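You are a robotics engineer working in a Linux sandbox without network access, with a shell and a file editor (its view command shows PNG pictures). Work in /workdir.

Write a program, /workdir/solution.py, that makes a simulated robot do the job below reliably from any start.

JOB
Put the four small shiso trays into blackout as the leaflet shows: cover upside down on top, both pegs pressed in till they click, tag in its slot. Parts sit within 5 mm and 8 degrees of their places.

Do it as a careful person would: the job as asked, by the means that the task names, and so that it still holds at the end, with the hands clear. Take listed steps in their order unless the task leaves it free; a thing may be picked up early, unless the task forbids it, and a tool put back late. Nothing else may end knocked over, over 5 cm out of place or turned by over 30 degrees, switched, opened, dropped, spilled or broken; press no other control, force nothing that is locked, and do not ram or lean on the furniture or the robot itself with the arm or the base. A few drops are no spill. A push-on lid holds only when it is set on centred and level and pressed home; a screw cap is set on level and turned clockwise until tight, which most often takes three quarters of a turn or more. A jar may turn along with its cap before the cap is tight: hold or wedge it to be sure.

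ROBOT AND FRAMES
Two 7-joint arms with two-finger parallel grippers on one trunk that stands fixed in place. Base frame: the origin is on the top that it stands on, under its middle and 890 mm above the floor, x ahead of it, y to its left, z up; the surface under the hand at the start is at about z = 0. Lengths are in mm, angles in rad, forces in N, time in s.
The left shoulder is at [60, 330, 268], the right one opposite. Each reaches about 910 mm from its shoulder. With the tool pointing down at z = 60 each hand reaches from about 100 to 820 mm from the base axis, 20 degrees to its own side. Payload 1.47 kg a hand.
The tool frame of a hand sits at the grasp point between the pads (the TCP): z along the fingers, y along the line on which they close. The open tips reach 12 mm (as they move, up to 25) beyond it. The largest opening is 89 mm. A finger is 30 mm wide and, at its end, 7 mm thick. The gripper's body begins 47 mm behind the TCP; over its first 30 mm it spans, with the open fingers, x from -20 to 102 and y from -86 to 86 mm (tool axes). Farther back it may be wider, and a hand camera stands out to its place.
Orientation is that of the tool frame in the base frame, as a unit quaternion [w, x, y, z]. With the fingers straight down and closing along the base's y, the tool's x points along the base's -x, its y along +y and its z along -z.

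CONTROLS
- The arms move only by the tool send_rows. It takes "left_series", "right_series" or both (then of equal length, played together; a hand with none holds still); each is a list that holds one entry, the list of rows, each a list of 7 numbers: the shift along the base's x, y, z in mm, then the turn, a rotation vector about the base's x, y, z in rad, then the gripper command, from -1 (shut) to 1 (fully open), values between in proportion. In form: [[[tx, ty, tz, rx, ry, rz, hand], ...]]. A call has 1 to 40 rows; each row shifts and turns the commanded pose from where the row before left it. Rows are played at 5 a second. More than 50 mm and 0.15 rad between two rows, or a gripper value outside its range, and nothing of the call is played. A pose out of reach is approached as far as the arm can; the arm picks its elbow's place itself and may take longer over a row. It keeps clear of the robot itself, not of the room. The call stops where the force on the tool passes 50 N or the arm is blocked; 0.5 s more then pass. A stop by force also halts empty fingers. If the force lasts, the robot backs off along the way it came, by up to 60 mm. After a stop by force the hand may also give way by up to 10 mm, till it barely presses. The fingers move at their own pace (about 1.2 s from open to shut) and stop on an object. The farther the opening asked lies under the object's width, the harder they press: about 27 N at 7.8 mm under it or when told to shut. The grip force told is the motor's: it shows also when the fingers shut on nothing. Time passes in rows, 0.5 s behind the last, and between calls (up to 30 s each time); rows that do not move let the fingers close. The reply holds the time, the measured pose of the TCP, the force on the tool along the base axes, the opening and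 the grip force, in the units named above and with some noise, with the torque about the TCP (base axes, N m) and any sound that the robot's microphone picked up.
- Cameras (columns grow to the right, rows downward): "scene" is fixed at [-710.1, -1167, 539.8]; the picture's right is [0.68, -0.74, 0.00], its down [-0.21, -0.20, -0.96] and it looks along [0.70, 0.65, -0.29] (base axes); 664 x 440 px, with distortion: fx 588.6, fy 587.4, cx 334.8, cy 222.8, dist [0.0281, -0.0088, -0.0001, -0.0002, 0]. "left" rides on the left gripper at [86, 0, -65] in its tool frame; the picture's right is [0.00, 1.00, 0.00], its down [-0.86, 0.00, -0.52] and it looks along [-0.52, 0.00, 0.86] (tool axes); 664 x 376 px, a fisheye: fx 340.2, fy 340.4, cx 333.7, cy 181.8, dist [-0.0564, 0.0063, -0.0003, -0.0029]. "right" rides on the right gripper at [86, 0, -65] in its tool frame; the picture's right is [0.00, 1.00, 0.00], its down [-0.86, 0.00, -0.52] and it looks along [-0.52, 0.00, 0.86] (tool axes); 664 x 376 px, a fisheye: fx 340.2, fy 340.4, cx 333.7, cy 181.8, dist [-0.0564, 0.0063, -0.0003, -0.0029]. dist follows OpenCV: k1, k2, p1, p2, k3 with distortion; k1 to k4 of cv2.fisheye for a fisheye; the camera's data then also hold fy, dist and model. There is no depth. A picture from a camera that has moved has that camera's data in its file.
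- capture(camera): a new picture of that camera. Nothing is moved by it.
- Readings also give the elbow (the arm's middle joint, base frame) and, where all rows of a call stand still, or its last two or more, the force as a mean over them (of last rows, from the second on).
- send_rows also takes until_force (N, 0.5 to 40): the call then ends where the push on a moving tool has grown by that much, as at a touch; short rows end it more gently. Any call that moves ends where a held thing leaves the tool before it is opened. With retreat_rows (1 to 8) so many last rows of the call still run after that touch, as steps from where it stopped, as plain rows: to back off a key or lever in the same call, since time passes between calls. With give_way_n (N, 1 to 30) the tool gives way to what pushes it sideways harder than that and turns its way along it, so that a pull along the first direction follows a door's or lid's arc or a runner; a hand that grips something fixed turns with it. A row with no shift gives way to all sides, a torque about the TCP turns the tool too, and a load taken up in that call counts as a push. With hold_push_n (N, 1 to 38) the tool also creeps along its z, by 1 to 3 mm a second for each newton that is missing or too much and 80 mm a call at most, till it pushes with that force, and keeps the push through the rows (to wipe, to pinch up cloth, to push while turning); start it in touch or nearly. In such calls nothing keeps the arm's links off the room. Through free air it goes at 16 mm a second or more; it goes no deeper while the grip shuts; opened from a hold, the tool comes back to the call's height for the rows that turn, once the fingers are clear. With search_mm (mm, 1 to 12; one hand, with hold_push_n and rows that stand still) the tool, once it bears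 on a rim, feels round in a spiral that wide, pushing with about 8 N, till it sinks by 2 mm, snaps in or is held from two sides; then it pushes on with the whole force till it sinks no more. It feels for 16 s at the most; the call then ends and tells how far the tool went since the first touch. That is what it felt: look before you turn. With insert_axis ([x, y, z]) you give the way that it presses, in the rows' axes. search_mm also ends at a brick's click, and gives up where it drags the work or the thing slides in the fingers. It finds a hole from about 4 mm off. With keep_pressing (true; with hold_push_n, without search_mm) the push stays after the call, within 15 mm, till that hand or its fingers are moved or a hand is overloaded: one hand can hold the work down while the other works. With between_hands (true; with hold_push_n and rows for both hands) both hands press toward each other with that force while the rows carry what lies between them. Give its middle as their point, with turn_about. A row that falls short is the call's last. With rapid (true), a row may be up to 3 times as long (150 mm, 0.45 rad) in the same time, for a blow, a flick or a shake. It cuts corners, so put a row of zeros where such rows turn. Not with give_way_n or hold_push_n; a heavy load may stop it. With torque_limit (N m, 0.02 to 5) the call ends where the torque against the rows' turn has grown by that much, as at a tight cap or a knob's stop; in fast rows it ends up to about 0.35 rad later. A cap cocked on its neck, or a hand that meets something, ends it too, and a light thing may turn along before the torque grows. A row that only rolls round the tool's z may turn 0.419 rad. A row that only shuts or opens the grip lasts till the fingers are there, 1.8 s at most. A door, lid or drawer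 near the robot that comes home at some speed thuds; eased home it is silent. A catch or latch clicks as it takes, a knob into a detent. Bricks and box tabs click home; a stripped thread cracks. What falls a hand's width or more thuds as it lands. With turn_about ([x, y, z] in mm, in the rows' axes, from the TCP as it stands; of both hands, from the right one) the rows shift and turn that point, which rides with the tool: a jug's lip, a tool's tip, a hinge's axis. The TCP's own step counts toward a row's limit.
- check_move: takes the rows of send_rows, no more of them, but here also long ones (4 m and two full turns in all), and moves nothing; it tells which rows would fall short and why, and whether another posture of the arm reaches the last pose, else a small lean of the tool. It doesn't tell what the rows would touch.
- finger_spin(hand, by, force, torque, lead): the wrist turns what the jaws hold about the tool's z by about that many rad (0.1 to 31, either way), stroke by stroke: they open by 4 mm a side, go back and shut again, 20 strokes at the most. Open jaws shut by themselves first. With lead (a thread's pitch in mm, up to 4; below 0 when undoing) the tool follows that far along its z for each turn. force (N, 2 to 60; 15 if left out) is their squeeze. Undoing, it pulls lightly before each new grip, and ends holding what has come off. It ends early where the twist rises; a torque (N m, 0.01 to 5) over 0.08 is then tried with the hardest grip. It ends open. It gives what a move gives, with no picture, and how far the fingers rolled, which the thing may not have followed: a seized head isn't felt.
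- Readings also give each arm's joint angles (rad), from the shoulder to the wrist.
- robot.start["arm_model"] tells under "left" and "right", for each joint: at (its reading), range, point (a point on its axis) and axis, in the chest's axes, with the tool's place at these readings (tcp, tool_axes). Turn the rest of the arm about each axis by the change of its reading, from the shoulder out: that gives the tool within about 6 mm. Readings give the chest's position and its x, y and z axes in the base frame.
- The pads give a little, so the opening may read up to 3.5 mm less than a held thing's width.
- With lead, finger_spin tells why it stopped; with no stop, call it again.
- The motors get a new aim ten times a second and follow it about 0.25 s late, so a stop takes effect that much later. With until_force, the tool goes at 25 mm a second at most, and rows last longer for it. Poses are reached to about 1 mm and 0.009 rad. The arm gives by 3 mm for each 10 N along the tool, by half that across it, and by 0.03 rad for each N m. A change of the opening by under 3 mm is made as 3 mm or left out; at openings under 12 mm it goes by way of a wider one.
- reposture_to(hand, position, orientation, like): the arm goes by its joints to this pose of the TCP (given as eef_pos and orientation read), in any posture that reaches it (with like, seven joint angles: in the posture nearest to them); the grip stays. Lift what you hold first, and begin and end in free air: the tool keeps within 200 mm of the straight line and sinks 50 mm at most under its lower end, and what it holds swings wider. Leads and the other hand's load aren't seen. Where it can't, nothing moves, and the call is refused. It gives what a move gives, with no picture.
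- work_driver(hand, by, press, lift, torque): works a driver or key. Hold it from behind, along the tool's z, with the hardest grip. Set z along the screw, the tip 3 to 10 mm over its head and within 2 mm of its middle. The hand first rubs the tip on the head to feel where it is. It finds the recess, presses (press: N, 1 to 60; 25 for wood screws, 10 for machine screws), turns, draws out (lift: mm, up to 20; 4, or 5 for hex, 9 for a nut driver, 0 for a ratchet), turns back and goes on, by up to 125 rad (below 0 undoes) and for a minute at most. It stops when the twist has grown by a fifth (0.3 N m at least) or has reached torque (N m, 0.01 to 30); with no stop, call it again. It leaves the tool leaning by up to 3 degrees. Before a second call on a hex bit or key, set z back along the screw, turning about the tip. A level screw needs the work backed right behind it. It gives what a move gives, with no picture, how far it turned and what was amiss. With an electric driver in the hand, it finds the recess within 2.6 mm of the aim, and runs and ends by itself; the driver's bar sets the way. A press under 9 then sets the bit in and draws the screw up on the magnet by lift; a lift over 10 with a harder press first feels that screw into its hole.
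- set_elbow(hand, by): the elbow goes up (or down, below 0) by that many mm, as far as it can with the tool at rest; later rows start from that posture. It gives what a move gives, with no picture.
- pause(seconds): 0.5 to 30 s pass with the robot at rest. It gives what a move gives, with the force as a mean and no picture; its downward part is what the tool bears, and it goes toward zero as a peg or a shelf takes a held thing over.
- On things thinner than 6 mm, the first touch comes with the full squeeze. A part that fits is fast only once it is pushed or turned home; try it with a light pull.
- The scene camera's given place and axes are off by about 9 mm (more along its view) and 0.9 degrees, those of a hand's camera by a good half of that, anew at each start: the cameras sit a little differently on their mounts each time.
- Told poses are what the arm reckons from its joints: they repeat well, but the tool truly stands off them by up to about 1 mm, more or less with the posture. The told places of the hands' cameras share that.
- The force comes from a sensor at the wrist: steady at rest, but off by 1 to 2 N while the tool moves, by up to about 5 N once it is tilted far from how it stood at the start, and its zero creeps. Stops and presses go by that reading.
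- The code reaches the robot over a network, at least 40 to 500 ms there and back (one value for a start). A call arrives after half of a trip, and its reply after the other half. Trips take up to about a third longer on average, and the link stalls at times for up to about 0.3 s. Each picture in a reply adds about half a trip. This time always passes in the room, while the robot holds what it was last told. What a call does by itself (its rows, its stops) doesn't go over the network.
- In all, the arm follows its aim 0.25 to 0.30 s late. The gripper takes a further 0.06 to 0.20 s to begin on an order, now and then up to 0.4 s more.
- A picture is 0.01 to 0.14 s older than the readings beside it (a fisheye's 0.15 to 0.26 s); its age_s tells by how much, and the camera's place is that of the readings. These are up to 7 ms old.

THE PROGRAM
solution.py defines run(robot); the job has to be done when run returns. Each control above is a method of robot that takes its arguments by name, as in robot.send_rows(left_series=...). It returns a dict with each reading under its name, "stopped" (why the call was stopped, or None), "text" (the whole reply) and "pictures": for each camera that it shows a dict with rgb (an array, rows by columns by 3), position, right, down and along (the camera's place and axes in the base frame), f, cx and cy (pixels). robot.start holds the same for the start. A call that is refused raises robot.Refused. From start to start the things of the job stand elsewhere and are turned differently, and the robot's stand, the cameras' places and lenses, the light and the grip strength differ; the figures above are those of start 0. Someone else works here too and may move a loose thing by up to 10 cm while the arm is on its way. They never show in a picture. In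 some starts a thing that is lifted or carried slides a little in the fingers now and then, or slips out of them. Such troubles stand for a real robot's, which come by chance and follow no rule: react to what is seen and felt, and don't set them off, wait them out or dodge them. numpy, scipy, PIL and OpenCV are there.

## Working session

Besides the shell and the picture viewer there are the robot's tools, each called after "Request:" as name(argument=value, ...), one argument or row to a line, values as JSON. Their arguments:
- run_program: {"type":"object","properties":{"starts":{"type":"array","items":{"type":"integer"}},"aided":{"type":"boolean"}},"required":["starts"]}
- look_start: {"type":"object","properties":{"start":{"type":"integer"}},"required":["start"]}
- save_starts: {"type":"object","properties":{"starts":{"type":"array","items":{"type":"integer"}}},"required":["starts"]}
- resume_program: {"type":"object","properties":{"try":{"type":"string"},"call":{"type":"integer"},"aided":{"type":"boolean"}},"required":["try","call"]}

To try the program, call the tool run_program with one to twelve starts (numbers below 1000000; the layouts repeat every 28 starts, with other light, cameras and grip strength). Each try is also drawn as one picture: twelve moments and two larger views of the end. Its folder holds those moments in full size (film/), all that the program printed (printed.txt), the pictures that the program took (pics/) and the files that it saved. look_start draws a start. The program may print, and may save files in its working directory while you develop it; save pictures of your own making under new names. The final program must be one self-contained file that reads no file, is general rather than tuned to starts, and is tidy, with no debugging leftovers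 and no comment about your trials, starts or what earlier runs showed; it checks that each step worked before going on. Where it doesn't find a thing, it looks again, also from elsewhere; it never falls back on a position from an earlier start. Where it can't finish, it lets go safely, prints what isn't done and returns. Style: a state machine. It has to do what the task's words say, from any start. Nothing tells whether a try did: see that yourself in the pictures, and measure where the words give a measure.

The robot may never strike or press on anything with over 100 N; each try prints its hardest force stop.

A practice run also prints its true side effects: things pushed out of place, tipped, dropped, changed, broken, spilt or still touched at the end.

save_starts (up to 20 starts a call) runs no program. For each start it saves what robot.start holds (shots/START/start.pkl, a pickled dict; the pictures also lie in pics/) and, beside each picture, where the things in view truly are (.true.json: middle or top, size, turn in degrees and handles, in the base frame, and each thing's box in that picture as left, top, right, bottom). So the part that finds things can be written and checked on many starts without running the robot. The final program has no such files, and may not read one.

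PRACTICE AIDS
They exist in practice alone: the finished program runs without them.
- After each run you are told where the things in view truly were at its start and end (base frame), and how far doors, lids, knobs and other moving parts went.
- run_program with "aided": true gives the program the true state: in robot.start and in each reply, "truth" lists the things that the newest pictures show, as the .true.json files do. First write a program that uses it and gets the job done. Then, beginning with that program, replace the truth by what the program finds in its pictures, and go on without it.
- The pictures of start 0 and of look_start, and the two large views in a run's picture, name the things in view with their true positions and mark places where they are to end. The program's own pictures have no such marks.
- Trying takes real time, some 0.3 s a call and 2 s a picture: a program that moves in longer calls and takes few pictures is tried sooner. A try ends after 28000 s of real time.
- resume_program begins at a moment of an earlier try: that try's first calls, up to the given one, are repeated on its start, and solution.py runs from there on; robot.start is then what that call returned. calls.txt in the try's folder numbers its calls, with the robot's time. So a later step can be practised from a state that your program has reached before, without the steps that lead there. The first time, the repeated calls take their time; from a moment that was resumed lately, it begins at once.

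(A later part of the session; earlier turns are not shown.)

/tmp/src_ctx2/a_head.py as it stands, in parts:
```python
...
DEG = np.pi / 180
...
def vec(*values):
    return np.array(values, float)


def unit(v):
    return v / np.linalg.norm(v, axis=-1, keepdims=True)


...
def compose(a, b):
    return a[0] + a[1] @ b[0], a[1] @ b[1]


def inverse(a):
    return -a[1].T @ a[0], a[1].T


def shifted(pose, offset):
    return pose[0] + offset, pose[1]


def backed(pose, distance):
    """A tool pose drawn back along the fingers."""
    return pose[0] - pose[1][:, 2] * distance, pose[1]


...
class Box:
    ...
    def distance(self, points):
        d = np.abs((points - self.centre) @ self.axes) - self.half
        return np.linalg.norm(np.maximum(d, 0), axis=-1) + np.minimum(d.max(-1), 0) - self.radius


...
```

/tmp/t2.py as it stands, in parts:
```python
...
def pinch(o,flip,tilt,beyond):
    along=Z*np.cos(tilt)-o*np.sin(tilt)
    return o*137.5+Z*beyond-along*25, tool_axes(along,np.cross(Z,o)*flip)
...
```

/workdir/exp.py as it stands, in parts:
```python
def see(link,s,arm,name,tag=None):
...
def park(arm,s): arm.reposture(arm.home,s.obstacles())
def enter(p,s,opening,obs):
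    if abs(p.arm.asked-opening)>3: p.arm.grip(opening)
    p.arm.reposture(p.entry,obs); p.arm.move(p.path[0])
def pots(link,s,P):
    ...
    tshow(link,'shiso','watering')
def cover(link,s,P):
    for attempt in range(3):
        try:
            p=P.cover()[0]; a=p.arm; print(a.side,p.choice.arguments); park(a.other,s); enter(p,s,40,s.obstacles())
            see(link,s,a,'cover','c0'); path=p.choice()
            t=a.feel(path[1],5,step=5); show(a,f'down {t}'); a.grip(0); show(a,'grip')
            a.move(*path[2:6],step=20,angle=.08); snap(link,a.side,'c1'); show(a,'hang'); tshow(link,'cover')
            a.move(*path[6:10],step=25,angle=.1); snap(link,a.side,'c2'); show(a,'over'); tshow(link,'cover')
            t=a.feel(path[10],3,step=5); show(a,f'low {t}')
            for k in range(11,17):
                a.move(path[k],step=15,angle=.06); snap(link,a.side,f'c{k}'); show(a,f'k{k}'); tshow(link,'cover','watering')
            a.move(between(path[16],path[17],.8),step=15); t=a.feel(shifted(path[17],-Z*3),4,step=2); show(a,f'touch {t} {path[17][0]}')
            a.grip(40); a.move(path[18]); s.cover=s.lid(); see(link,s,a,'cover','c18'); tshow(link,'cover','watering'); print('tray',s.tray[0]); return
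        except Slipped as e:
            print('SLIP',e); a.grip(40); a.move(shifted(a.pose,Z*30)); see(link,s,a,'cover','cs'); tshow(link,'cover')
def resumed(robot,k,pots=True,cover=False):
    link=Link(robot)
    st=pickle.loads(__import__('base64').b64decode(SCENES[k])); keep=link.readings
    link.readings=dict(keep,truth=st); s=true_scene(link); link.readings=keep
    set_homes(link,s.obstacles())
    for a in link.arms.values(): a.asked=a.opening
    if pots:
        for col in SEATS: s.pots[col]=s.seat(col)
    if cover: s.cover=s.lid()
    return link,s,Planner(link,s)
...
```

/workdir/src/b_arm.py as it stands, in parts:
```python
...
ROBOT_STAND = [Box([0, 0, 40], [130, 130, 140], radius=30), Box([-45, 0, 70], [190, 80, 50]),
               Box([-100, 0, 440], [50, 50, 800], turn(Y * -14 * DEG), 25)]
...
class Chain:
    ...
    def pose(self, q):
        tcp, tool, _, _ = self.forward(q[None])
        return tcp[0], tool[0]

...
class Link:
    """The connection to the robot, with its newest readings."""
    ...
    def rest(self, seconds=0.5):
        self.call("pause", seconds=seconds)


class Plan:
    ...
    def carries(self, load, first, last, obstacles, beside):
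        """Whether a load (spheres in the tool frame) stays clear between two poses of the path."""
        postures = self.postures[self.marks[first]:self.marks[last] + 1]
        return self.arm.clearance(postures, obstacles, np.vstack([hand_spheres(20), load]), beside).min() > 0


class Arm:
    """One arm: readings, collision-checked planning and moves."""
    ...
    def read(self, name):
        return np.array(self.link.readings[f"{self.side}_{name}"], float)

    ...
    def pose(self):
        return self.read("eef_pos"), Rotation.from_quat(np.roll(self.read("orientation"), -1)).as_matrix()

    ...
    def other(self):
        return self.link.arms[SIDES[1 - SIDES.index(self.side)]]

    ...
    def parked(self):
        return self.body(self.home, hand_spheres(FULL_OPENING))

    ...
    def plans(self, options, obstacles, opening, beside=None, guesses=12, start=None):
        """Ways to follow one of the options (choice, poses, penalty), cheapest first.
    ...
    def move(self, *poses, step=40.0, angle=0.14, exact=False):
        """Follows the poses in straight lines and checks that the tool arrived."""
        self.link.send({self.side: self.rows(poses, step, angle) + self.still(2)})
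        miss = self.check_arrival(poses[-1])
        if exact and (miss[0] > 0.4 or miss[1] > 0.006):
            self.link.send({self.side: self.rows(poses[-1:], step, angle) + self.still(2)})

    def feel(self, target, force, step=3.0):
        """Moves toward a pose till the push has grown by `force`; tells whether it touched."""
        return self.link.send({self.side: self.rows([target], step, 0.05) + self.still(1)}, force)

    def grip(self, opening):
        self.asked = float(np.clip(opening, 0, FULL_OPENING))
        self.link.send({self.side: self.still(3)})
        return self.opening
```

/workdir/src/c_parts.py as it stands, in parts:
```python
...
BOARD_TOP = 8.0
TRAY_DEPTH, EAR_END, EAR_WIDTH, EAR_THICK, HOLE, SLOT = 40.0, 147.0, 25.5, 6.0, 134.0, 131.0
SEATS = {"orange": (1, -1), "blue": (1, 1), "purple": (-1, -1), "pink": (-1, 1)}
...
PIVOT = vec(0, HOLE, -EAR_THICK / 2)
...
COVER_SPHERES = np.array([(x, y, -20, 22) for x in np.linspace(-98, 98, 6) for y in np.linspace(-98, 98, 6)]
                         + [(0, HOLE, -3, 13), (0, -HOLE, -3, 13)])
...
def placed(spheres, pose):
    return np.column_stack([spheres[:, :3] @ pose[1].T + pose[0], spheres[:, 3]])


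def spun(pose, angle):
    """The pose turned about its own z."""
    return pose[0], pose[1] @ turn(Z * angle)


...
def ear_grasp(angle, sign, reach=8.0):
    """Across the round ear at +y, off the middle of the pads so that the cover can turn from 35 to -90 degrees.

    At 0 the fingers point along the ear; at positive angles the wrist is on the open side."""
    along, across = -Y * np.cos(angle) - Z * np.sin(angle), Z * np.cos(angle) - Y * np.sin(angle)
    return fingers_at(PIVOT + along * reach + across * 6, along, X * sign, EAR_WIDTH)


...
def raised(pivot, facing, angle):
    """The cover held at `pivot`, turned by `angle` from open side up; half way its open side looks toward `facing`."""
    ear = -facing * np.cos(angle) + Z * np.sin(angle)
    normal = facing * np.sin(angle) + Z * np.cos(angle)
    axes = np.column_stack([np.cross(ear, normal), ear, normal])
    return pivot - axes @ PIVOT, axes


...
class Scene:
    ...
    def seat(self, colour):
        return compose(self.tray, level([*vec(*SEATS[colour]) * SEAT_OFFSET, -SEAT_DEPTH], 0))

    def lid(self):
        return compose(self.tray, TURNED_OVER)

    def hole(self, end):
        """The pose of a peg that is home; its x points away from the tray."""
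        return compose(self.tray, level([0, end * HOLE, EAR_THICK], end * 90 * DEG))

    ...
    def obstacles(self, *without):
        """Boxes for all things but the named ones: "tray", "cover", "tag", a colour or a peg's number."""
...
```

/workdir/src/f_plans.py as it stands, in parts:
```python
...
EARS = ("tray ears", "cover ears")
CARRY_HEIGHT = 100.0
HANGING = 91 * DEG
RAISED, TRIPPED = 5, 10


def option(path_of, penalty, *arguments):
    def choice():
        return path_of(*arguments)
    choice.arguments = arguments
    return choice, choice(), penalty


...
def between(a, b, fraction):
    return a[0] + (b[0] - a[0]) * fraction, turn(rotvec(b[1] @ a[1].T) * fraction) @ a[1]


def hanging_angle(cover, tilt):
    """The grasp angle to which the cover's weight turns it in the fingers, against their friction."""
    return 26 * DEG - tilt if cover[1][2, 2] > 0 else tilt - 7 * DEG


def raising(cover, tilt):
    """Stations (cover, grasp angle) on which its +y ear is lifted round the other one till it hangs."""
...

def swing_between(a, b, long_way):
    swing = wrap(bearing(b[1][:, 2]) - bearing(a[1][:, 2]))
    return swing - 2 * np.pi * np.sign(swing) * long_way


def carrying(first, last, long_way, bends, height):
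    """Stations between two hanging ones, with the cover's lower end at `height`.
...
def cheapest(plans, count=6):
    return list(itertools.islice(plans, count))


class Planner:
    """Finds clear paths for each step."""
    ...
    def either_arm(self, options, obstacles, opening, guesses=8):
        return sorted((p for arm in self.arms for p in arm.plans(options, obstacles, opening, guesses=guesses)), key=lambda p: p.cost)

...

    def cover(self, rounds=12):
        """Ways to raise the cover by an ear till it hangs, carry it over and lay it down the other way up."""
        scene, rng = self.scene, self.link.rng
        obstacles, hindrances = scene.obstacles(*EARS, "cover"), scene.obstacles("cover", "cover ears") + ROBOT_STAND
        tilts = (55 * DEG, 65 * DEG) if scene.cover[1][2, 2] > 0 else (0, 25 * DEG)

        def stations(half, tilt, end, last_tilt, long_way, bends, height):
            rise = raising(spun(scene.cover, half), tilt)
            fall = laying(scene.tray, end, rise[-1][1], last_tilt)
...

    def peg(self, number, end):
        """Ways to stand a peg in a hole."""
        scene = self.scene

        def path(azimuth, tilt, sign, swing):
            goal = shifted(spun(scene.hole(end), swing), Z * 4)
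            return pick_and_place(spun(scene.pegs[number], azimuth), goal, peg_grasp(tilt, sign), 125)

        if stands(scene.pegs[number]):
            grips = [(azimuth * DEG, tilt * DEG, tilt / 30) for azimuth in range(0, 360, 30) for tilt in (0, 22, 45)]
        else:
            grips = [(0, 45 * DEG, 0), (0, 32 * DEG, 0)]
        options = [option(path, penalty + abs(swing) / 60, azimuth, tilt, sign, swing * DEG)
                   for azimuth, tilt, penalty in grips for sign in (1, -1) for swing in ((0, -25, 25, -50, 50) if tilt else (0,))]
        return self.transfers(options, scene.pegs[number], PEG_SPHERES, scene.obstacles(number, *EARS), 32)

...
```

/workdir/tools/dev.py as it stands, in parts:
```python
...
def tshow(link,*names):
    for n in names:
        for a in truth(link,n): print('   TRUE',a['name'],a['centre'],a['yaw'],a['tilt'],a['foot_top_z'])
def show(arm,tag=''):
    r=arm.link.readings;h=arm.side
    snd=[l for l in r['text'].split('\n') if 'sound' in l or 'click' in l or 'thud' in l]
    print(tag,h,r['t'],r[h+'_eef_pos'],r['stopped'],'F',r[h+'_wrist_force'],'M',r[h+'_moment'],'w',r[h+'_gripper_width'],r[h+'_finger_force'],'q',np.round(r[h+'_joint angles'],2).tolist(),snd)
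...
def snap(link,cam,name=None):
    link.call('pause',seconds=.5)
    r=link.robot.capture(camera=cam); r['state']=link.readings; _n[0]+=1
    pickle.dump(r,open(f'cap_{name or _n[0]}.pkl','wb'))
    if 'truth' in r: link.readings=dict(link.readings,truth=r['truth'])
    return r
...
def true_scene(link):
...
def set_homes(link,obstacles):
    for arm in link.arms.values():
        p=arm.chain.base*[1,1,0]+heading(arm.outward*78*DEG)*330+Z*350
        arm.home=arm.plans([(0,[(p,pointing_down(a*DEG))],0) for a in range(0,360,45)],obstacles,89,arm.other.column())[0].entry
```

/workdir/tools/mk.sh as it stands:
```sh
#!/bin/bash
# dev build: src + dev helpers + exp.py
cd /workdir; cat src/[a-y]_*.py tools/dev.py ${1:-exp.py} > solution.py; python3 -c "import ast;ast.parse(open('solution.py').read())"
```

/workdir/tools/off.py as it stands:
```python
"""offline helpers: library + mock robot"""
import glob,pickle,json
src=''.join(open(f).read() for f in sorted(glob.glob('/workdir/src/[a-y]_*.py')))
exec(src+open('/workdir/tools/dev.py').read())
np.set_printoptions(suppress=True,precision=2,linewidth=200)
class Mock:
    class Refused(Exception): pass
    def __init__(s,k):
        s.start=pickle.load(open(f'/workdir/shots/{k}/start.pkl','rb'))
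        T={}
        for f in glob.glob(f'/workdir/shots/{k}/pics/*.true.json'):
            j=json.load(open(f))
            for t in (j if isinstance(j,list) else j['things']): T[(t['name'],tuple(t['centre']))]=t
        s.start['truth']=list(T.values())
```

```bash
cd /workdir; cat > /tmp/t7.py <<'E'
exec(open('/workdir/tools/off.py').read())
import sys
for k in map(int,sys.argv[1:]):
    link=Link(Mock(k)); s=true_scene(link); set_homes(link,s.obstacles()); P=Planner(link,s)
    for a in link.arms.values(): link.readings=dict(link.readings,**{a.side+'_joint angles':a.home})
    for col in SEATS: s.pots[col]=s.seat(col)
    old=Arm.plans; log=[]
    def pl(self,o,*a,**kw):
        r=old(self,o,*a,**kw)
        if o and len(o[0][1])>10: log.append((self.side[0],len(o),len(r),sum(map(P.clear_of_arms,r))))
        return r
    Arm.plans=pl; P.cover(); Arm.plans=old; print(k,log)
    arm=link.arms['right']
    for half in (0,np.pi):
      for sign in (1,-1):
        t=compose(spun(s.cover,half),ear_grasp(35*DEG,sign))
        print(half,sign,[len(arm.plans([(0,[b,t],0)],s.obstacles(*EARS,'cover'),40,guesses=40)) for b in (backed(t,60),backed(t,35),shifted(t,Z*60))])
E
OMP_NUM_THREADS=1 python3 /tmp/t7.py 1 13 26
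```

```text
1 [('r', 18, 0, 0), ('r', 18, 0, 0), ('r', 18, 0, 0), ('r', 18, 0, 0), ('r', 18, 0, 0), ('r', 18, 0, 0), ('r', 18, 0, 0), ('r', 18, 0, 0), ('r', 18, 0, 0), ('r', 18, 0, 0), ('r', 18, 0, 0), ('r', 18, 0, 0)]
0 1 [0, 2, 15]
0 -1 [0, 3, 7]
3.141592653589793 1 [0, 0, 0]
3.141592653589793 -1 [0, 0, 0]
13 [('r', 7, 5, np.int64(0)), ('r', 7, 2, np.int64(0)), ('r', 7, 6, np.int64(0)), ('r', 7, 5, np.int64(0)), ('r', 7, 2, np.int64(0)), ('r', 7, 7, np.int64(0)), ('r', 7, 7, np.int64(0)), ('r', 7, 7, np.int64(0)), ('r', 7, 4, np.int64(0)), ('r', 7, 7, np.int64(0)), ('r', 7, 7, np.int64(0)), ('r', 7, 9, np.int64(0))]
0 1 [7, 10, 13]
0 -1 [1, 5, 4]
3.141592653589793 1 [26, 24, 20]
3.141592653589793 -1 [22, 22, 22]
26 [('r', 12, 0, 0), ('r', 10, 0, 0), ('r', 10, 0, 0), ('r', 10, 0, 0), ('r', 12, 0, 0), ('r', 10, 0, 0), ('r', 9, 0, 0), ('r', 10, 0, 0), ('r', 12, 0, 0), ('r', 10, 0, 0), ('r', 9, 0, 0), ('r', 10, 0, 0)]
0 1 [0, 27, 17]
0 -1 [0, 7, 9]
3.141592653589793 1 [6, 5, 4]
3.141592653589793 -1 [8, 6, 5]
```

```bash
cd /workdir; python3 - <<'E'
p='src/f_plans.py'; s=open(p).read()
a=s.index('def hanging_angle'); b=s.index('def swing_between')
s=s[:a]+'''def raising(cover, tilt, lean):
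    """Stations (cover, grasp angle) on which its +y ear is lifted round the other one till it hangs.

    The fingers start `tilt` off upright, leaning away from the cover, and end leaning by `lean` toward its open side."""
    up = cover[1][2, 2] > 0
    foot = cover[0] + cover[1] @ (vec(0, -158, -TRAY_DEPTH) if up else vec(0, -EAR_END, 0))
    chord = cover[0] + cover[1] @ PIVOT - foot
    out, slope = unit(chord * [1, 1, 0]), np.arcsin(unit(chord)[2])
    sense, droop = (1, DROOP) if up else (-1, np.pi - HANGING)
    stations = [(cover, sense * (90 * DEG - tilt))]
    for fraction, rise in ((0.35, 0), (0.7, 0), (1, 0), (1, 1)):
        angle = slope + (droop - slope) * fraction
        pivot = foot + (out * np.cos(angle) + Z * np.sin(angle)) * np.interp(fraction, [0, 1], [np.linalg.norm(chord), COVER_HANG + 12])
        pivot[2] = max(foot[2], BOARD_TOP) + COVER_HANG + 25 if rise else pivot[2]
        stations.append((raised(pivot, -out * sense, angle if up else np.pi - angle), sense * (90 * DEG - tilt - angle)))
    return stations + [(raised(pivot, -out * sense, HANGING), hanging_grasp(lean))]


def hanging_grasp(lean):
    return lean + 90 * DEG - HANGING


def laying(tray, end, lean, tilt):
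    """Stations on which the hanging cover trips over the end of one ear of the tray and comes down toward `end`."""
    facing = tray[1][:, 1] * end
    trip, stations = tray[0] - facing * EAR_END, []
    for angle, back in zip(vec(83, 83, 68, 52, 36, 22, 10, 0) * DEG, (22, 0, 0, 0, 0, 0, 0, 0)):
        length = COVER_HANG - np.interp(angle / DEG, [20, 60], [0, TRIP_OVERLAP])
        pivot = trip + (facing * np.cos(angle) + Z * np.sin(angle)) * length + (Z * np.cos(angle) - facing * np.sin(angle)) * EAR_THICK / 2
        grasp = np.interp(angle / DEG, [0, 83], [tilt - 90 * DEG, hanging_grasp(lean)])
        stations.append((raised(pivot - facing * back, facing, np.pi - angle), grasp))
    return stations


'''+s[b:]
s=s.replace('''HANGING = 91 * DEG
RAISED, TRIPPED = 5, 10
''','''# Pinched by an ear, the cover turns in the fingers under its weight: friction holds it between these two angles.
DROOP, HANGING = 64 * DEG, 97 * DEG
COVER_HANG, TRIP_OVERLAP = EAR_END + HOLE, 5.0
RAISED, TRIPPED = 6, 11
''')
a=s.index('    def cover(self'); b=s.index('    def peg(')
s=s[:a]+'''    def cover(self, rounds=8):
        """Ways to raise the cover by an ear till it hangs, carry it over and lay it down the other way up."""
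        scene, rng = self.scene, self.link.rng
        obstacles, hindrances = scene.obstacles(*EARS, "cover"), scene.obstacles("cover", "cover ears") + ROBOT_STAND
        tilts = (55 * DEG, 65 * DEG) if scene.cover[1][2, 2] > 0 else (0, 25 * DEG)

        def stations(lean, half, tilt, end, last_tilt, long_way, bends, height):
            rise, fall = raising(spun(scene.cover, half), tilt, lean), laying(scene.tray, end, lean, last_tilt)
            return rise + carrying(rise[-1], fall[0], long_way, bends, height) + fall

        def tools(some, sign):
            poses = [compose(pose, ear_grasp(angle, sign)) for pose, angle in some]
            return [shifted(poses[0], Z * 60), *poses, shifted(poses[-1], Z * 65)]

        def path(sign, *way):
            return tools(stations(*way), sign)

        def free(poses):
            spheres = np.vstack([placed(COVER_SPHERES, between(a, b, f)) for a, b in zip(poses, poses[1:]) for f in np.linspace(0, 1, 5)])
            return all((box.distance(spheres[:, :3]) > spheres[:, 3]).all() for box in hindrances)

        ends = []
        for arm, sign, lean in itertools.product(self.arms, (1, -1), (-20 * DEG, 5 * DEG, 30 * DEG)):
            rises = [((half, tilt), tools(raising(spun(scene.cover, half), tilt, lean), sign)[:-1], 0) for half in (0, np.pi) for tilt in tilts]
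            rises = {p.choice for p in arm.plans(rises, obstacles, 40, guesses=20)}
            falls = [((end, tilt), tools(laying(scene.tray, end, lean, tilt), sign)[1:], 0) for end in (1, -1) for tilt in (0, 25 * DEG) if rises]
            ends += [(arm, sign, lean, *rise, *fall) for fall in {p.choice for p in arm.plans(falls, obstacles, 40, guesses=20)} for rise in rises]
        plans = []
        for attempt in range(rounds if ends else 0):
            bends = (rng.normal(0, 1, (2, 3)) * vec(70, 50, 0.4) + vec(30, 0, 0)) * (attempt % 4 > 0)
            options = {arm: [] for arm in self.arms}
            for (arm, sign, *way), long_way in itertools.product(ends, (False, True)):
                for height in (40, 100):
                    poses = [pose for pose, _ in stations(*way, long_way, bends, height)[RAISED - 1:TRIPPED]]
                    swing = abs(swing_between(poses[0], poses[-1], long_way))
                    if swing < 4.8 and free(poses[:-1]):
                        length = sum(np.linalg.norm(a[0] - b[0]) for a, b in zip(poses, poses[1:]))
                        penalty = swing / 5 + length / 800 + (way[2] - tilts[0] + way[4]) * 1.2
                        options[arm].append(option(path, penalty, sign, *way, long_way, bends, height))
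                        break
            for arm in self.arms:
                plans += cheapest(filter(self.clear_of_arms, arm.plans(options[arm], obstacles, 40)), 2)
            if plans and min(p.cost for p in plans) < 2.8 + 0.15 * attempt:
                break
        return sorted(plans, key=lambda p: p.cost)

    def clear_of_arms(self, plan):
        """Whether the hanging cover keeps away from both arms."""
        sign, lean = plan.choice.arguments[:2]
        return plan.carries(placed(COVER_SPHERES, inverse(ear_grasp(hanging_grasp(lean), sign))), RAISED, TRIPPED, [], plan.arm.other.parked())

'''+s[b:]
open(p,'w').write(s)
E
export OMP_NUM_THREADS=1; (python3 /tmp/t4.py $(seq 0 2 27) > /tmp/o1 2>&1 & python3 /tmp/t4.py $(seq 1 2 27) > /tmp/o2 2>&1; wait); sort -n /tmp/o1 /tmp/o2 | sed 's/\[\[.*\]\]//' | cut -c1-120
```

```text
0 right 1.7 [1.0, 0.5, 0.0, 1.0, -1.0, 0.0, 0.0, , 40.0] slack 0.61 agil 0.18 n2 3s
1 right 2.5 [1.0, 0.1, 0.0, 1.0, -1.0, 0.0, 0.0, , 40.0] slack 0.74 agil 0.23 n2 2s
2 right 4.0 [1.0, -0.3, 3.1, 1.0, -1.0, 0.0, 0.0, , 40.0] slack 0.46 agil 0.11 n16 8s
3 right 2.1 [1.0, 0.5, 3.1, 1.0, -1.0, 0.0, 0.0, , 40.0] slack 0.56 agil 0.29 n2 3s
4 right 2.9 [1.0, 0.1, 0.0, 1.0, -1.0, 0.0, 0.0, , 100.0] slack 0.24 agil 0.21 n4 3s
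5 right 2.1 [1.0, 0.1, 3.1, 1.0, 1.0, 0.0, 0.0, , 40.0] slack 0.60 agil 0.20 n2 3s
6 right 2.6 [-1.0, 0.1, 0.0, 1.1, -1.0, 0.0, 0.0, , 40.0] slack 0.41 agil 0.29 n2 2s
7 right 2.1 [1.0, 0.5, 0.0, 1.0, 1.0, 0.0, 0.0, , 100.0] slack 0.43 agil 0.18 n4 2s
8 NONE 1s
9 right 2.0 [1.0, -0.3, 3.1, 1.0, -1.0, 0.0, 0.0, , 40.0] slack 0.73 agil 0.35 n2 3s
10 right 2.4 [-1.0, 0.5, 0.0, 1.0, -1.0, 0.0, 0.0, , 40.0] slack 0.20 agil 0.19 n2 3s
11 right 2.8 [1.0, 0.1, 0.0, 1.0, -1.0, 0.0, 0.0, , 40.0] slack 0.54 agil 0.14 n4 3s
12 right 4.5 [1.0, 0.5, 3.1, 1.0, 1.0, 0.0, 0.0, , 40.0] slack 0.07 agil 0.25 n12 13s
13 NONE 7s
14 NONE 0s
15 right 1.9 [1.0, 0.5, 0.0, 1.0, -1.0, 0.0, 0.0, , 40.0] slack 0.33 agil 0.18 n2 3s
16 right 1.7 [-1.0, 0.5, 0.0, 1.0, 1.0, 0.0, 0.0, , 40.0] slack 0.64 agil 0.22 n2 3s
17 NONE 6s
18 right 3.5 [1.0, -0.3, 3.1, 1.0, 1.0, 0.0, 0.0, , 100.0] slack 0.07 agil 0.25 n10 7s
19 left 3.0 [-1.0, -0.3, 0.0, 1.0, 1.0, 0.0, 0.0, , 100.0] slack 0.56 agil 0.19 n6 3s
20 right 1.7 [1.0, -0.3, 0.0, 1.0, -1.0, 0.0, 0.0, , 40.0] slack 0.34 agil 0.20 n2 3s
21 right 2.2 [1.0, 0.5, 3.1, 1.0, -1.0, 0.0, 0.0, , 40.0] slack 0.65 agil 0.27 n2 3s
22 right 2.6 [1.0, 0.5, 0.0, 1.0, -1.0, 0.0, 0.0, , 40.0] slack 0.20 agil 0.23 n2 3s
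23 right 2.3 [1.0, 0.1, 3.1, 1.0, -1.0, 0.0, 0.0, , 40.0] slack 0.71 agil 0.29 n2 3s
24 right 2.6 [1.0, 0.5, 0.0, 1.0, -1.0, 0.0, 0.0, , 40.0] slack 0.54 agil 0.16 n2 2s
25 right 4.4 [1.0, 0.5, 0.0, 1.0, 1.0, 0.0, 0.0, , 100.0] slack 0.11 agil 0.15 n4 2s
26 right 4.1 [1.0, 0.5, 0.0, 1.0, 1.0, 0.0, 0.0, , 40.0] slack 0.07 agil 0.21 n10 7s
27 right 2.5 [1.0, -0.3, 3.1, 1.0, -1.0, 0.0, 0.0, , 40.0] slack 0.81 agil 0.33 n4 3s
```

```bash
cd /workdir; python3 - <<'E'
p='tools/exp_base.py'; s=open(p).read()
a=s.index('def cover('); b=s.index('def resumed')
s=s[:a]+'''def cover(link,s,P):
    for attempt in range(3):
        try:
            p=P.cover()[0]; a=p.arm; print(a.side,p.choice.arguments); park(a.other,s); enter(p,s,40,s.obstacles())
            see(link,s,a,'cover','c0'); path=p.choice()
            t=a.feel(path[1],5,step=5); show(a,f'down {t}'); a.grip(0); show(a,'grip')
            a.move(*path[2:RAISED+1],step=20,angle=.08); snap(link,a.side,'c1'); show(a,'hang'); tshow(link,'cover')
            a.move(*path[RAISED+1:TRIPPED],step=25,angle=.1); snap(link,a.side,'c2'); show(a,'over'); tshow(link,'cover')
            t=a.feel(shifted(path[TRIPPED],-Z*50),3,step=5); show(a,f'low {t} {a.pose[0]-path[TRIPPED][0]}'); a.move(path[TRIPPED])
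            for k in range(TRIPPED+1,len(path)-2):
                a.move(path[k],step=15,angle=.06); snap(link,a.side,f'c{k}'); show(a,f'k{k}'); tshow(link,'cover','watering')
            a.move(between(path[-3],path[-2],.8),step=15); t=a.feel(shifted(path[-2],-Z*3),4,step=2); show(a,f'touch {t} {path[-2][0]}')
            a.grip(40); a.move(path[-1]); s.cover=s.lid(); see(link,s,a,'cover','c20'); tshow(link,'cover','watering'); print('tray',s.tray[0]); return
        except Slipped as e:
            print('SLIP',e); a.grip(40); a.move(shifted(a.pose,Z*30)); see(link,s,a,'cover','cs'); tshow(link,'cover')
'''+s[b:]
open(p,'w').write(s)
E
cat > /tmp/e6.py <<'E'
def peg(link,s,P,n,end):
    p=P.peg(n,end)[0]; a=p.arm; print(a.side,p.choice.arguments); park(a.other,s); enter(p,s,32,s.obstacles())
    snap(link,a.side,f'p{n}0'); path=p.choice()
    t=a.feel(path[1],5,step=5); show(a,f'down {t}'); a.grip(0); show(a,'grip')
    a.move(path[2],step=15); show(a,'lift'); a.move(*path[3:5]); snap(link,a.side,f'p{n}1'); tshow(link,'peg')
    home=shifted(path[5],-Z*4)
    a.move(shifted(home,Z*24),step=15,exact=True); snap(link,a.side,f'p{n}2')
    for f in (3,5,5,5,5,5,5):
        t=a.feel(shifted(home,-Z*12),f,step=1.5); link.rest(); show(a,f'press {f} {t} {a.pose[0]-home[0]}')
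    snap(link,a.side,f'p{n}3'); tshow(link,'peg','cover','watering')
    a.grip(32); a.move(path[6]); snap(link,a.side,f'p{n}4'); tshow(link,'peg','cover','watering'); s.pegs[n]=s.hole(end)
def run(robot):
    link,s,P=resumed(robot,3)
    oc=link.call
    def call(name,**k):
        r=oc(name,**k); snd=[l for l in r['text'].split('\n') if 'sound' in l or 'click' in l or 'thud' in l]
        if snd: print('SOUND',snd,{k:v for k,v in r.items() if 'sound' in k})
        return r
    link.call=call
    cover(link,s,P)
    peg(link,s,P,0,1); peg(link,s,P,1,-1)
    for a in link.arms.values(): park(a,s)
E
cat tools/exp_base.py /tmp/scenes.py /tmp/e6.py > exp.py; tools/mk.sh
```

```text
(no output)
```

Request:
resume_program(
  try="runs/018_start3",
  call=74,
  aided=true,
)

```text
start 3: the program ran to its end; ended at 322 s after 116 calls; force stops 0; side effects: none; picture: runs/021_start3/film.png
truly, at the start (base frame, mm): square watering tray middle [331.0, -180.0, 28.0], turned -90.0 degrees; small shiso tray middle [285.0, 215.0, 40.0], turned -76.0 degrees; small shiso tray middle [423.0, 55.0, 40.0], turned 0.0 degrees; small shiso tray middle [285.0, 55.0, 40.0], turned 91.0 degrees; small shiso tray middle [463.0, 320.0, 32.0], turned -106.0 degrees; square cover tray middle [276.0, -580.0, 28.0], turned 89.0 degrees; crop tag middle [187.0, 200.0, 37.0], turned -90.0 degrees; rim peg middle [187.0, 115.0, 29.0], turned -90.0 degrees; rim peg middle [187.0, 55.0, 29.0], turned -90.0 degrees; misting bottle trigger middle [269.0, 358.0, 184.0], turned to -0.0 degrees (shut 0.0, open 20.0); misting bottle middle [239.0, 363.0, 114.0], turned 170.0 degrees; tray work board middle [325.0, -200.0, 17.0], turned -90.0 degrees; blackout leaflet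 middle [600.0, -198.0, 133.0], turned -89.0 degrees
truly, at the end (base frame, mm): square watering tray middle [331.0, -180.0, 28.0], turned -90.0 degrees; square cover tray middle [337.0, -180.0, 68.0], turned -91.0 degrees; rim peg middle [277.0, -336.0, 17.0], turned -71.0 degrees; rim peg middle [340.0, -45.0, 61.0], turned -153.0 degrees; misting bottle trigger middle [269.0, 358.0, 184.0], turned to -0.0 degrees (shut 0.0, open 20.0); misting bottle middle [239.0, 363.0, 114.0], turned 170.0 degrees
truly, parts that move: misting bottle trigger turns from 0 (shut) to 20 (open) degrees: -0 at the start, -0 to -0 on the way, -0 at the end
 [337.0, -181.0, 68.0] -91.0 180 [48.0, 88.0]
   TRUE square watering tray [331.0, -180.0, 28.0] -90.0 0 [8.0, 48.0]
   TRUE rim peg [277.0, -336.0, 17.0] -71.0 90 [6.0, 28.0]
   TRUE rim peg [187.0, 55.0, 29.0] -90.0 0 [11.0, 47.0]
   TRUE square cover tray [337.0, -181.0, 68.0] -91.0 180 [48.0, 88.0]
   TRUE square watering tray [331.0, -180.0, 28.0] -90.0 0 [8.0, 48.0]
right (4.1887902047863905, 0.0, 1, 0.0)
down False right 274.1 [184.5, 56.4, 58.6] None F [0.1, -0.1, -0.1] M [0.01, 0.01, -0.01] w 32.1 0.1 q [0.96, 0.1, 0.29, 2.48, -0.04, 0.56, 1.81] []
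grip right 276.1 [184.5, 56.4, 58.7] None F [0.1, 0.1, -0.1] M [0.0, 0.01, 0.0] w 17.6 27.9 q [0.96, 0.1, 0.29, 2.48, -0.04, 0.56, 1.82] []
lift right 278.7 [183.5, 56.6, 155.1] None F [0.1, 0.0, -0.3] M [-0.01, 0.01, -0.01] w 17.6 27.9 q [0.95, -0.12, 0.31, 2.39, 0.04, 0.86, 1.74] []
   TRUE rim peg [340.0, -45.0, 125.0] -153.0 1 [107.0, 143.0]
press 3 True [ 0.    0.7  12.73] right 292.1 [340.0, -41.3, 96.9] None F [0.0, 0.0, 1.5] M [-0.01, -0.01, -0.01] w 17.3 28.2 q [0.65, -0.01, 0.16, 2.47, 0.0, 0.68, 2.37] []
press 5 True [0.1  0.6  6.53] right 295.6 [340.1, -41.4, 90.7] None F [0.0, -0.1, -0.1] M [0.02, -0.02, -0.01] w 17.3 27.8 q [0.64, 0.01, 0.16, 2.48, -0.0, 0.66, 2.37] []
press 5 True [0.2  0.6  6.53] right 298.2 [340.2, -41.4, 90.7] None F [0.0, -0.1, 0.0] M [0.02, -0.03, -0.01] w 17.3 27.5 q [0.64, 0.01, 0.16, 2.48, -0.0, 0.66, 2.37] []
press 5 True [0.2  0.7  6.73] right 301.0 [340.2, -41.3, 90.9] None F [2.0, 1.5, -0.1] M [0.12, -0.07, -0.01] w 17.3 27.6 q [0.64, 0.01, 0.16, 2.47, -0.0, 0.66, 2.37] []
press 5 True [0.1  0.6  6.83] right 303.7 [340.1, -41.4, 91.0] None F [2.1, 1.7, 0.1] M [0.09, -0.09, 0.0] w 17.3 28.4 q [0.64, 0.01, 0.16, 2.47, -0.0, 0.66, 2.37] []
press 5 True [0.2  0.7  6.83] right 306.4 [340.2, -41.3, 91.0] None F [0.5, 0.0, 0.4] M [0.03, 0.02, -0.01] w 17.3 28.5 q [0.64, 0.01, 0.16, 2.47, -0.0, 0.67, 2.37] []
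press 5 True [0.2  0.7  6.73] right 309.1 [340.2, -41.3, 90.9] None F [0.5, 0.1, 0.4] M [0.02, 0.01, 0.01] w 17.3 28.3 q [0.64, 0.01, 0.16, 2.47, -0.0, 0.67, 2.37] []
   TRUE rim peg [340.0, -45.0, 61.0] -153.0 3 [42.0, 79.0]
   TRUE square cover tray [337.0, -180.0, 68.0] -91.0 180 [48.0, 88.0]
   TRUE square watering tray [331.0, -180.0, 28.0] -90.0 0 [8.0, 48.0]
   TRUE rim peg [340.0, -45.0, 61.0] -153.0 2 [42.0, 79.0]
   TRUE square cover tray [337.0, -180.0, 68.0] -91.0 180 [48.0, 88.0]
   TRUE square watering tray [331.0, -180.0, 28.0] -90.0 0 [8.0, 48.0]
```

```bash
cd /workdir; sed 's/stopped in row.*got F/STOP F/; s/ q \[.*//' runs/021_start3/printed.txt | cut -c1-170 | grep -v "watering tray .331.0, -180.0"
```

```text
right (1, 0.5235987755982988, 3.141592653589793, 0.9599310885968813, -1, 0, False, array([[ 0., -0.,  0.],
       [-0., -0.,  0.]]), 40)
down False right 152.5 [273.5, -724.5, 59.9] None F [0.2, -0.2, -0.6] M [0.15, 0.0, 0.01] w 39.7 0.0
grip right 154.4 [273.4, -724.7, 59.9] None F [0.2, -0.9, -0.8] M [0.17, 0.09, 0.13] w 25.7 27.6
hang right 165.5 [276.8, -536.4, 324.5] None F [-0.5, -0.8, -1.6] M [0.17, -0.04, 0.04] w 25.7 28.0
   TRUE square cover tray [276.0, -580.0, 181.0] -91.0 95 [33.0, 329.0]
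over right 170.9 [340.0, -304.4, 332.1] None F [-0.1, -0.4, -1.5] M [0.13, 0.01, 0.01] w 25.7 27.9
   TRUE square cover tray [340.0, -344.0, 188.0] -89.0 93 [40.0, 336.0]
low True [  1.1    0.01 -33.79] right 173.8 [341.1, -304.6, 300.3] STOP F [0.0, -0.5, 0.8] M [0.07, -0.02, 0.02] w 25.7 27.9
k12 right 178.2 [340.3, -282.1, 333.8] None F [-0.3, -1.0, -1.1] M [0.1, -0.02, 0.02] w 25.7 27.4
   TRUE square cover tray [339.0, -330.0, 191.0] -92.0 97 [43.0, 340.0]
k13 right 182.2 [340.0, -214.6, 318.2] None F [-0.2, -1.0, -1.3] M [0.1, -0.05, 0.03] w 25.7 27.8
   TRUE square cover tray [339.0, -293.0, 187.0] -91.0 112 [42.0, 332.0]
k14 right 186.2 [340.3, -146.7, 282.1] None F [-0.5, -0.7, -1.3] M [0.02, -0.07, 0.02] w 25.7 28.2
   TRUE square cover tray [339.0, -255.0, 173.0] -91.0 128 [44.0, 302.0]
k15 right 190.0 [339.7, -93.5, 229.4] None F [-0.6, -0.7, -0.8] M [0.01, -0.08, 0.01] w 25.7 28.1
   TRUE square cover tray [338.0, -222.0, 149.0] -91.0 144 [45.0, 253.0]
k16 right 193.7 [340.1, -59.2, 172.4] None F [-0.5, -0.6, -0.5] M [0.07, -0.06, -0.01] w 25.7 27.4
   TRUE square cover tray [339.0, -198.0, 122.0] -91.0 158 [46.0, 197.0]
k17 right 197.3 [339.9, -44.0, 116.3] None F [0.3, -0.2, -0.9] M [0.01, 0.0, 0.04] w 25.7 27.8
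   TRUE square cover tray [337.0, -186.0, 93.0] -91.0 170 [46.0, 140.0]
touch True [340.   -40.    68.06] right 201.2 [340.5, -40.7, 72.5] STOP F [-0.7, -0.3, 0.1] M [0.03, -0.12, -0.02] w 25.7 27.8
   TRUE square cover tray [337.0, -181.0, 68.0] -91.0 180 [48.0, 88.0]
tray [ 340. -180.   48.]
right (1.0471975511965976, 0.0, -1, 0.0)
down False right 219.7 [190.8, 112.7, 58.0] None F [-0.2, 0.1, 0.1] M [-0.02, -0.03, -0.01] w 32.1 0.0
grip right 221.7 [191.0, 112.7, 58.1] None F [-0.2, 0.2, 0.3] M [-0.03, -0.05, -0.02] w 17.6 27.8
lift right 224.3 [190.1, 113.0, 155.5] None F [-0.4, -0.3, -0.5] M [0.04, -0.06, -0.01] w 17.6 28.2
   TRUE rim peg [339.0, -314.0, 126.0] -150.0 0 [108.0, 144.0]
   TRUE rim peg [187.0, 55.0, 29.0] -90.0 0 [11.0, 47.0]
press 3 True [ 0.8   0.1  16.13] right 238.3 [340.8, -317.9, 100.3] None F [0.0, -0.5, -0.2] M [0.06, 0.02, 0.0] w 17.6 27.9
press 5 True [ 1.    0.1  16.13] right 240.9 [341.0, -317.9, 100.3] None F [0.3, -0.1, 0.1] M [0.01, 0.04, -0.01] w 17.6 28.2
press 5 True [ 0.8  -0.3  16.13] right 243.6 [340.8, -318.3, 100.3] None F [-0.1, -0.2, 0.2] M [0.04, -0.02, -0.01] w 17.6 28.1
press 5 True [ 1.    0.2  16.03] right 246.3 [341.0, -317.8, 100.2] None F [-0.2, -0.5, 0.5] M [0.08, 0.0, -0.01] w 17.6 28.3
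press 5 True [ 0.5  -0.2  16.03] right 248.9 [340.5, -318.2, 100.2] None F [-0.3, 0.0, 0.1] M [-0.02, -0.03, -0.01] w 17.6 27.7
press 5 True [ 0.7  -0.1  16.03] right 251.6 [340.7, -318.1, 100.2] None F [0.0, -0.3, 0.3] M [0.05, 0.0, -0.01] w 17.6 28.0
press 5 True [ 1.   -0.1  16.03] right 254.3 [341.0, -318.1, 100.2] None F [-0.1, -0.2, 0.3] M [0.02, -0.03, -0.01] w 17.6 28.2
   TRUE rim peg [341.0, -314.0, 71.0] -150.0 0 [53.0, 89.0]
   TRUE rim peg [187.0, 55.0, 29.0] -90.0 0 [11.0, 47.0]
   TRUE square cover tray [337.0, -181.0, 68.0] -91.0 180 [48.0, 88.0]
   TRUE rim peg [277.0, -336.0, 17.0] -71.0 90 [6.0, 28.0]
   TRUE rim peg [187.0, 55.0, 29.0] -90.0 0 [11.0, 47.0]
   TRUE square cover tray [337.0, -181.0, 68.0] -91.0 180 [48.0, 88.0]
right (4.1887902047863905, 0.0, 1, 0.0)
down False right 274.1 [184.5, 56.4, 58.6] None F [0.1, -0.1, -0.1] M [0.01, 0.01, -0.01] w 32.1 0.1
grip right 276.1 [184.5, 56.4, 58.7] None F [0.1, 0.1, -0.1] M [0.0, 0.01, 0.0] w 17.6 27.9
lift right 278.7 [183.5, 56.6, 155.1] None F [0.1, 0.0, -0.3] M [-0.01, 0.01, -0.01] w 17.6 27.9
   TRUE rim peg [340.0, -45.0, 125.0] -153.0 1 [107.0, 143.0]
press 3 True [ 0.    0.7  12.73] right 292.1 [340.0, -41.3, 96.9] None F [0.0, 0.0, 1.5] M [-0.01, -0.01, -0.01] w 17.3 28.2
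press 5 True [0.1  0.6  6.53] right 295.6 [340.1, -41.4, 90.7] None F [0.0, -0.1, -0.1] M [0.02, -0.02, -0.01] w 17.3 27.8
press 5 True [0.2  0.6  6.53] right 298.2 [340.2, -41.4, 90.7] None F [0.0, -0.1, 0.0] M [0.02, -0.03, -0.01] w 17.3 27.5
press 5 True [0.2  0.7  6.73] right 301.0 [340.2, -41.3, 90.9] None F [2.0, 1.5, -0.1] M [0.12, -0.07, -0.01] w 17.3 27.6
press 5 True [0.1  0.6  6.83] right 303.7 [340.1, -41.4, 91.0] None F [2.1, 1.7, 0.1] M [0.09, -0.09, 0.0] w 17.3 28.4
press 5 True [0.2  0.7  6.83] right 306.4 [340.2, -41.3, 91.0] None F [0.5, 0.0, 0.4] M [0.03, 0.02, -0.01] w 17.3 28.5
press 5 True [0.2  0.7  6.73] right 309.1 [340.2, -41.3, 90.9] None F [0.5, 0.1, 0.4] M [0.02, 0.01, 0.01] w 17.3 28.3
   TRUE rim peg [340.0, -45.0, 61.0] -153.0 3 [42.0, 79.0]
   TRUE square cover tray [337.0, -180.0, 68.0] -91.0 180 [48.0, 88.0]
   TRUE rim peg [340.0, -45.0, 61.0] -153.0 2 [42.0, 79.0]
   TRUE square cover tray [337.0, -180.0, 68.0] -91.0 180 [48.0, 88.0]
```

```bash
cd /workdir
grep -n "" runs/021_start3/calls.txt | sed -n 112,122p; cat > /tmp/e7.py <<'E'
def peg(link,s,P,n,end):
    p=P.peg(n,end)[0]; a=p.arm; print(a.side,p.choice.arguments); park(a.other,s); enter(p,s,32,s.obstacles())
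    snap(link,a.side,f'p{n}0'); path=p.choice()
    t=a.feel(path[1],5,step=5); a.grip(0); show(a,'grip')
    a.move(path[2],step=15); a.move(*path[3:5]); snap(link,a.side,f'p{n}1'); tshow(link,'peg')
    home=shifted(path[5],-Z*4)
    a.move(shifted(home,Z*24),step=15,exact=True); snap(link,a.side,f'p{n}2')
    for f in (4,8,11,14,17,20,24,28):
        t=a.feel(shifted(home,-Z*12),f,step=1.5); show(a,f'press {f} {t} {a.pose[0]-home[0]}')
    snap(link,a.side,f'p{n}3'); tshow(link,'peg','cover','watering')
    a.grip(32); a.move(path[6]); snap(link,a.side,f'p{n}4'); tshow(link,'peg','cover','watering'); s.pegs[n]=s.hole(end)
def squeeze(link,s,P,end):
    lid=spun(s.lid(),0 if end>0 else np.pi)
    def path(sign):
        t=compose(lid,ear_grasp(-90*DEG,sign,9)); return [shifted(t,Z*60),t]
    p=P.either_arm([option(path,0,sg) for sg in (1,-1)],s.obstacles(*EARS),46,20)[0]; a=p.arm; park(a.other,s); enter(p,s,46,s.obstacles())
    snap(link,a.side,f's{end}0'); t=a.feel(p.path[1],4,step=5); show(a,f'down {t}'); a.grip(0); show(a,'squeeze'); a.grip(46); a.move(p.path[0]); snap(link,a.side,f's{end}1'); tshow(link,'cover','watering')
def tag(link,s,P):
    p=P.tag()[0]; a=p.arm; print(a.side,p.choice.arguments); park(a.other,s); enter(p,s,20,s.obstacles())
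    snap(link,a.side,'t0'); path=p.choice()
    t=a.feel(path[1],5,step=5); a.grip(0); show(a,'grip')
    a.move(path[2],step=15); a.move(*path[3:5]); snap(link,a.side,'t1'); tshow(link,'crop tag')
    home=path[5]
    a.move(shifted(home,Z*30),step=15,exact=True); snap(link,a.side,'t2')
    for f in (3,6,10):
        t=a.feel(shifted(home,-Z*12),f,step=1.5); show(a,f'press {f} {t} {a.pose[0]-home[0]}')
    a.grip(20); a.move(path[6]); snap(link,a.side,'t4'); tshow(link,'crop tag','cover','watering')
def run(robot):
    link,s,P=resumed(robot,3,cover=True)
    oc=link.call
    def call(name,**k):
        r=oc(name,**k); snd=[l for l in r['text'].split('\n') if 'sound' in l or 'click' in l or 'thud' in l]
        if snd: print('SOUND',snd,{k:v for k,v in r.items() if 'sound' in k})
        return r
    link.call=call
    squeeze(link,s,P,1); squeeze(link,s,P,-1)
    peg(link,s,P,0,1); peg(link,s,P,1,-1); tag(link,s,P)
    for a in link.arms.values(): park(a,s)
    snap(link,'scene','end')
E
cat tools/exp_base.py /tmp/scenes.py /tmp/e7.py > exp.py; tools/mk.sh
```

```text
112:112 201.2 s send_rows
113:113 203.0 s send_rows
114:114 204.6 s send_rows
115:115 205.8 s pause
116:116 206.1 s capture
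117:117 208.6 s reposture_to
118:118 210.3 s send_rows
119:119 212.9 s reposture_to
120:120 214.3 s send_rows
121:121 215.5 s pause
122:122 215.8 s capture
```

Request:
resume_program(
  try="runs/021_start3",
  call=115,
  aided=true,
)

```text
start 3: the program crashed; ended at 294 s after 51 calls; force stops 0; side effects: none; picture: runs/022_start3/film.png
truly, at the start (base frame, mm): square watering tray middle [331.0, -180.0, 28.0], turned -90.0 degrees; small shiso tray middle [285.0, 215.0, 40.0], turned -76.0 degrees; small shiso tray middle [423.0, 55.0, 40.0], turned 0.0 degrees; small shiso tray middle [285.0, 55.0, 40.0], turned 91.0 degrees; small shiso tray middle [463.0, 320.0, 32.0], turned -106.0 degrees; square cover tray middle [276.0, -580.0, 28.0], turned 89.0 degrees; crop tag middle [187.0, 200.0, 37.0], turned -90.0 degrees; rim peg middle [187.0, 115.0, 29.0], turned -90.0 degrees; rim peg middle [187.0, 55.0, 29.0], turned -90.0 degrees; misting bottle trigger middle [269.0, 358.0, 184.0], turned to -0.0 degrees (shut 0.0, open 20.0); misting bottle middle [239.0, 363.0, 114.0], turned 170.0 degrees; tray work board middle [325.0, -200.0, 17.0], turned -90.0 degrees; blackout leaflet middle [600.0, -198.0, 133.0], turned -89.0 degrees
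truly, at the end (base frame, mm): square watering tray middle [332.0, -180.0, 28.0], turned -90.0 degrees; square cover tray middle [341.0, -180.0, 68.0], turned -90.0 degrees; crop tag middle [187.0, 200.0, 37.0], turned -90.0 degrees; rim peg middle [342.0, -314.0, 54.0], turned -150.0 degrees; rim peg middle [187.0, 55.0, 29.0], turned -90.0 degrees; tray work board middle [325.0, -200.0, 17.0], turned -90.0 degrees; blackout leaflet middle [600.0, -198.0, 133.0], turned -89.0 degrees; misting bottle middle [239.0, 363.0, 114.0], turned 170.0 degrees
truly, parts that move: misting bottle trigger turns from 0 (shut) to 20 (open) degrees: -0 at the start, -0 to -0 on the way, -0 at the end
7 q [0.24, -0.41, -0.23, 2.88, -0.14, 0.67, 1.72] []
press 14 True [0.7  0.1  0.03] right 279.5 [340.7, -317.9, 84.2] stopped in row 9 (right hand): the force on the tool changed by as much as was asked; the commanded pose now lies on the row's line, as far along as the tool got F [-0.2, -0.3, 0.7] M [0.07, -0.07, -0.01] w 17.6 28.8 q [0.24, -0.4, -0.23, 2.89, -0.14, 0.65, 1.71] []
press 17 True [ 0.4   0.2  -0.17] right 281.5 [340.4, -317.8, 84.0] stopped in row 7 (right hand): the force on the tool changed by as much as was asked; the commanded pose now lies on the row's line, as far along as the tool got F [0.0, -0.2, 1.1] M [0.07, -0.04, 0.01] w 17.6 28.2 q [0.24, -0.39, -0.22, 2.88, -0.14, 0.65, 1.72] []
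press 20 True [ 0.3   0.2  -4.07] right 284.1 [340.3, -317.8, 80.1] stopped in row 9 (right hand): the force on the tool changed by as much as was asked; the commanded pose now lies on the row's line, as far along as the tool got F [-0.9, -0.3, 1.4] M [0.06, -0.03, -0.01] w 17.3 28.0 q [0.24, -0.38, -0.22, 2.89, -0.14, 0.63, 1.72] []
press 24 False [ 1.    0.2  -4.17] right 286.2 [341.0, -317.8, 80.0] None F [-9.0, -1.2, 19.0] M [0.09, 0.16, 0.06] w 17.3 28.2 q [0.24, -0.38, -0.22, 2.89, -0.14, 0.63, 1.71] []
press 28 False [ 1.7  -0.2  -6.37] right 288.4 [341.7, -318.2, 77.8] None F [-9.7, -2.8, 31.1] M [0.06, 0.44, 0.23] w 17.3 28.5 q [0.24, -0.37, -0.23, 2.89, -0.13, 0.61, 1.7] []
   TRUE rim peg [342.0, -314.0, 53.0] -150.0 0 [35.0, 71.0]
   TRUE rim peg [187.0, 55.0, 29.0] -90.0 0 [11.0, 47.0]
   TRUE square cover tray [341.0, -181.0, 69.0] -90.0 179 [47.0, 90.0]
   TRUE square watering tray [332.0, -180.0, 29.0] -90.0 1 [7.0, 50.0]
Traceback (most recent call last):
  File "solution.py", line 929, in run
    peg(link,s,P,0,1); peg(link,s,P,1,-1); tag(link,s,P)
    ~~~^^^^^^^^^^^^^^
  File "solution.py", line 903, in peg
    a.grip(32); a.move(path[6]); snap(link,a.side,f'p{n}4'); tshow(link,'peg','cover','watering'); s.pegs[n]=s.hole(end)
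                ~~~~~~^^^^^^^^^
  File "solution.py", line 463, in move
    miss = self.check_arrival(poses[-1])
  File "solution.py", line 457, in check_arrival
    raise Unreachable(f"the {self.side} hand fell short by {miss[0]:.0f} mm")
<run_path>.Unreachable: the right hand fell short by 15 mm
```

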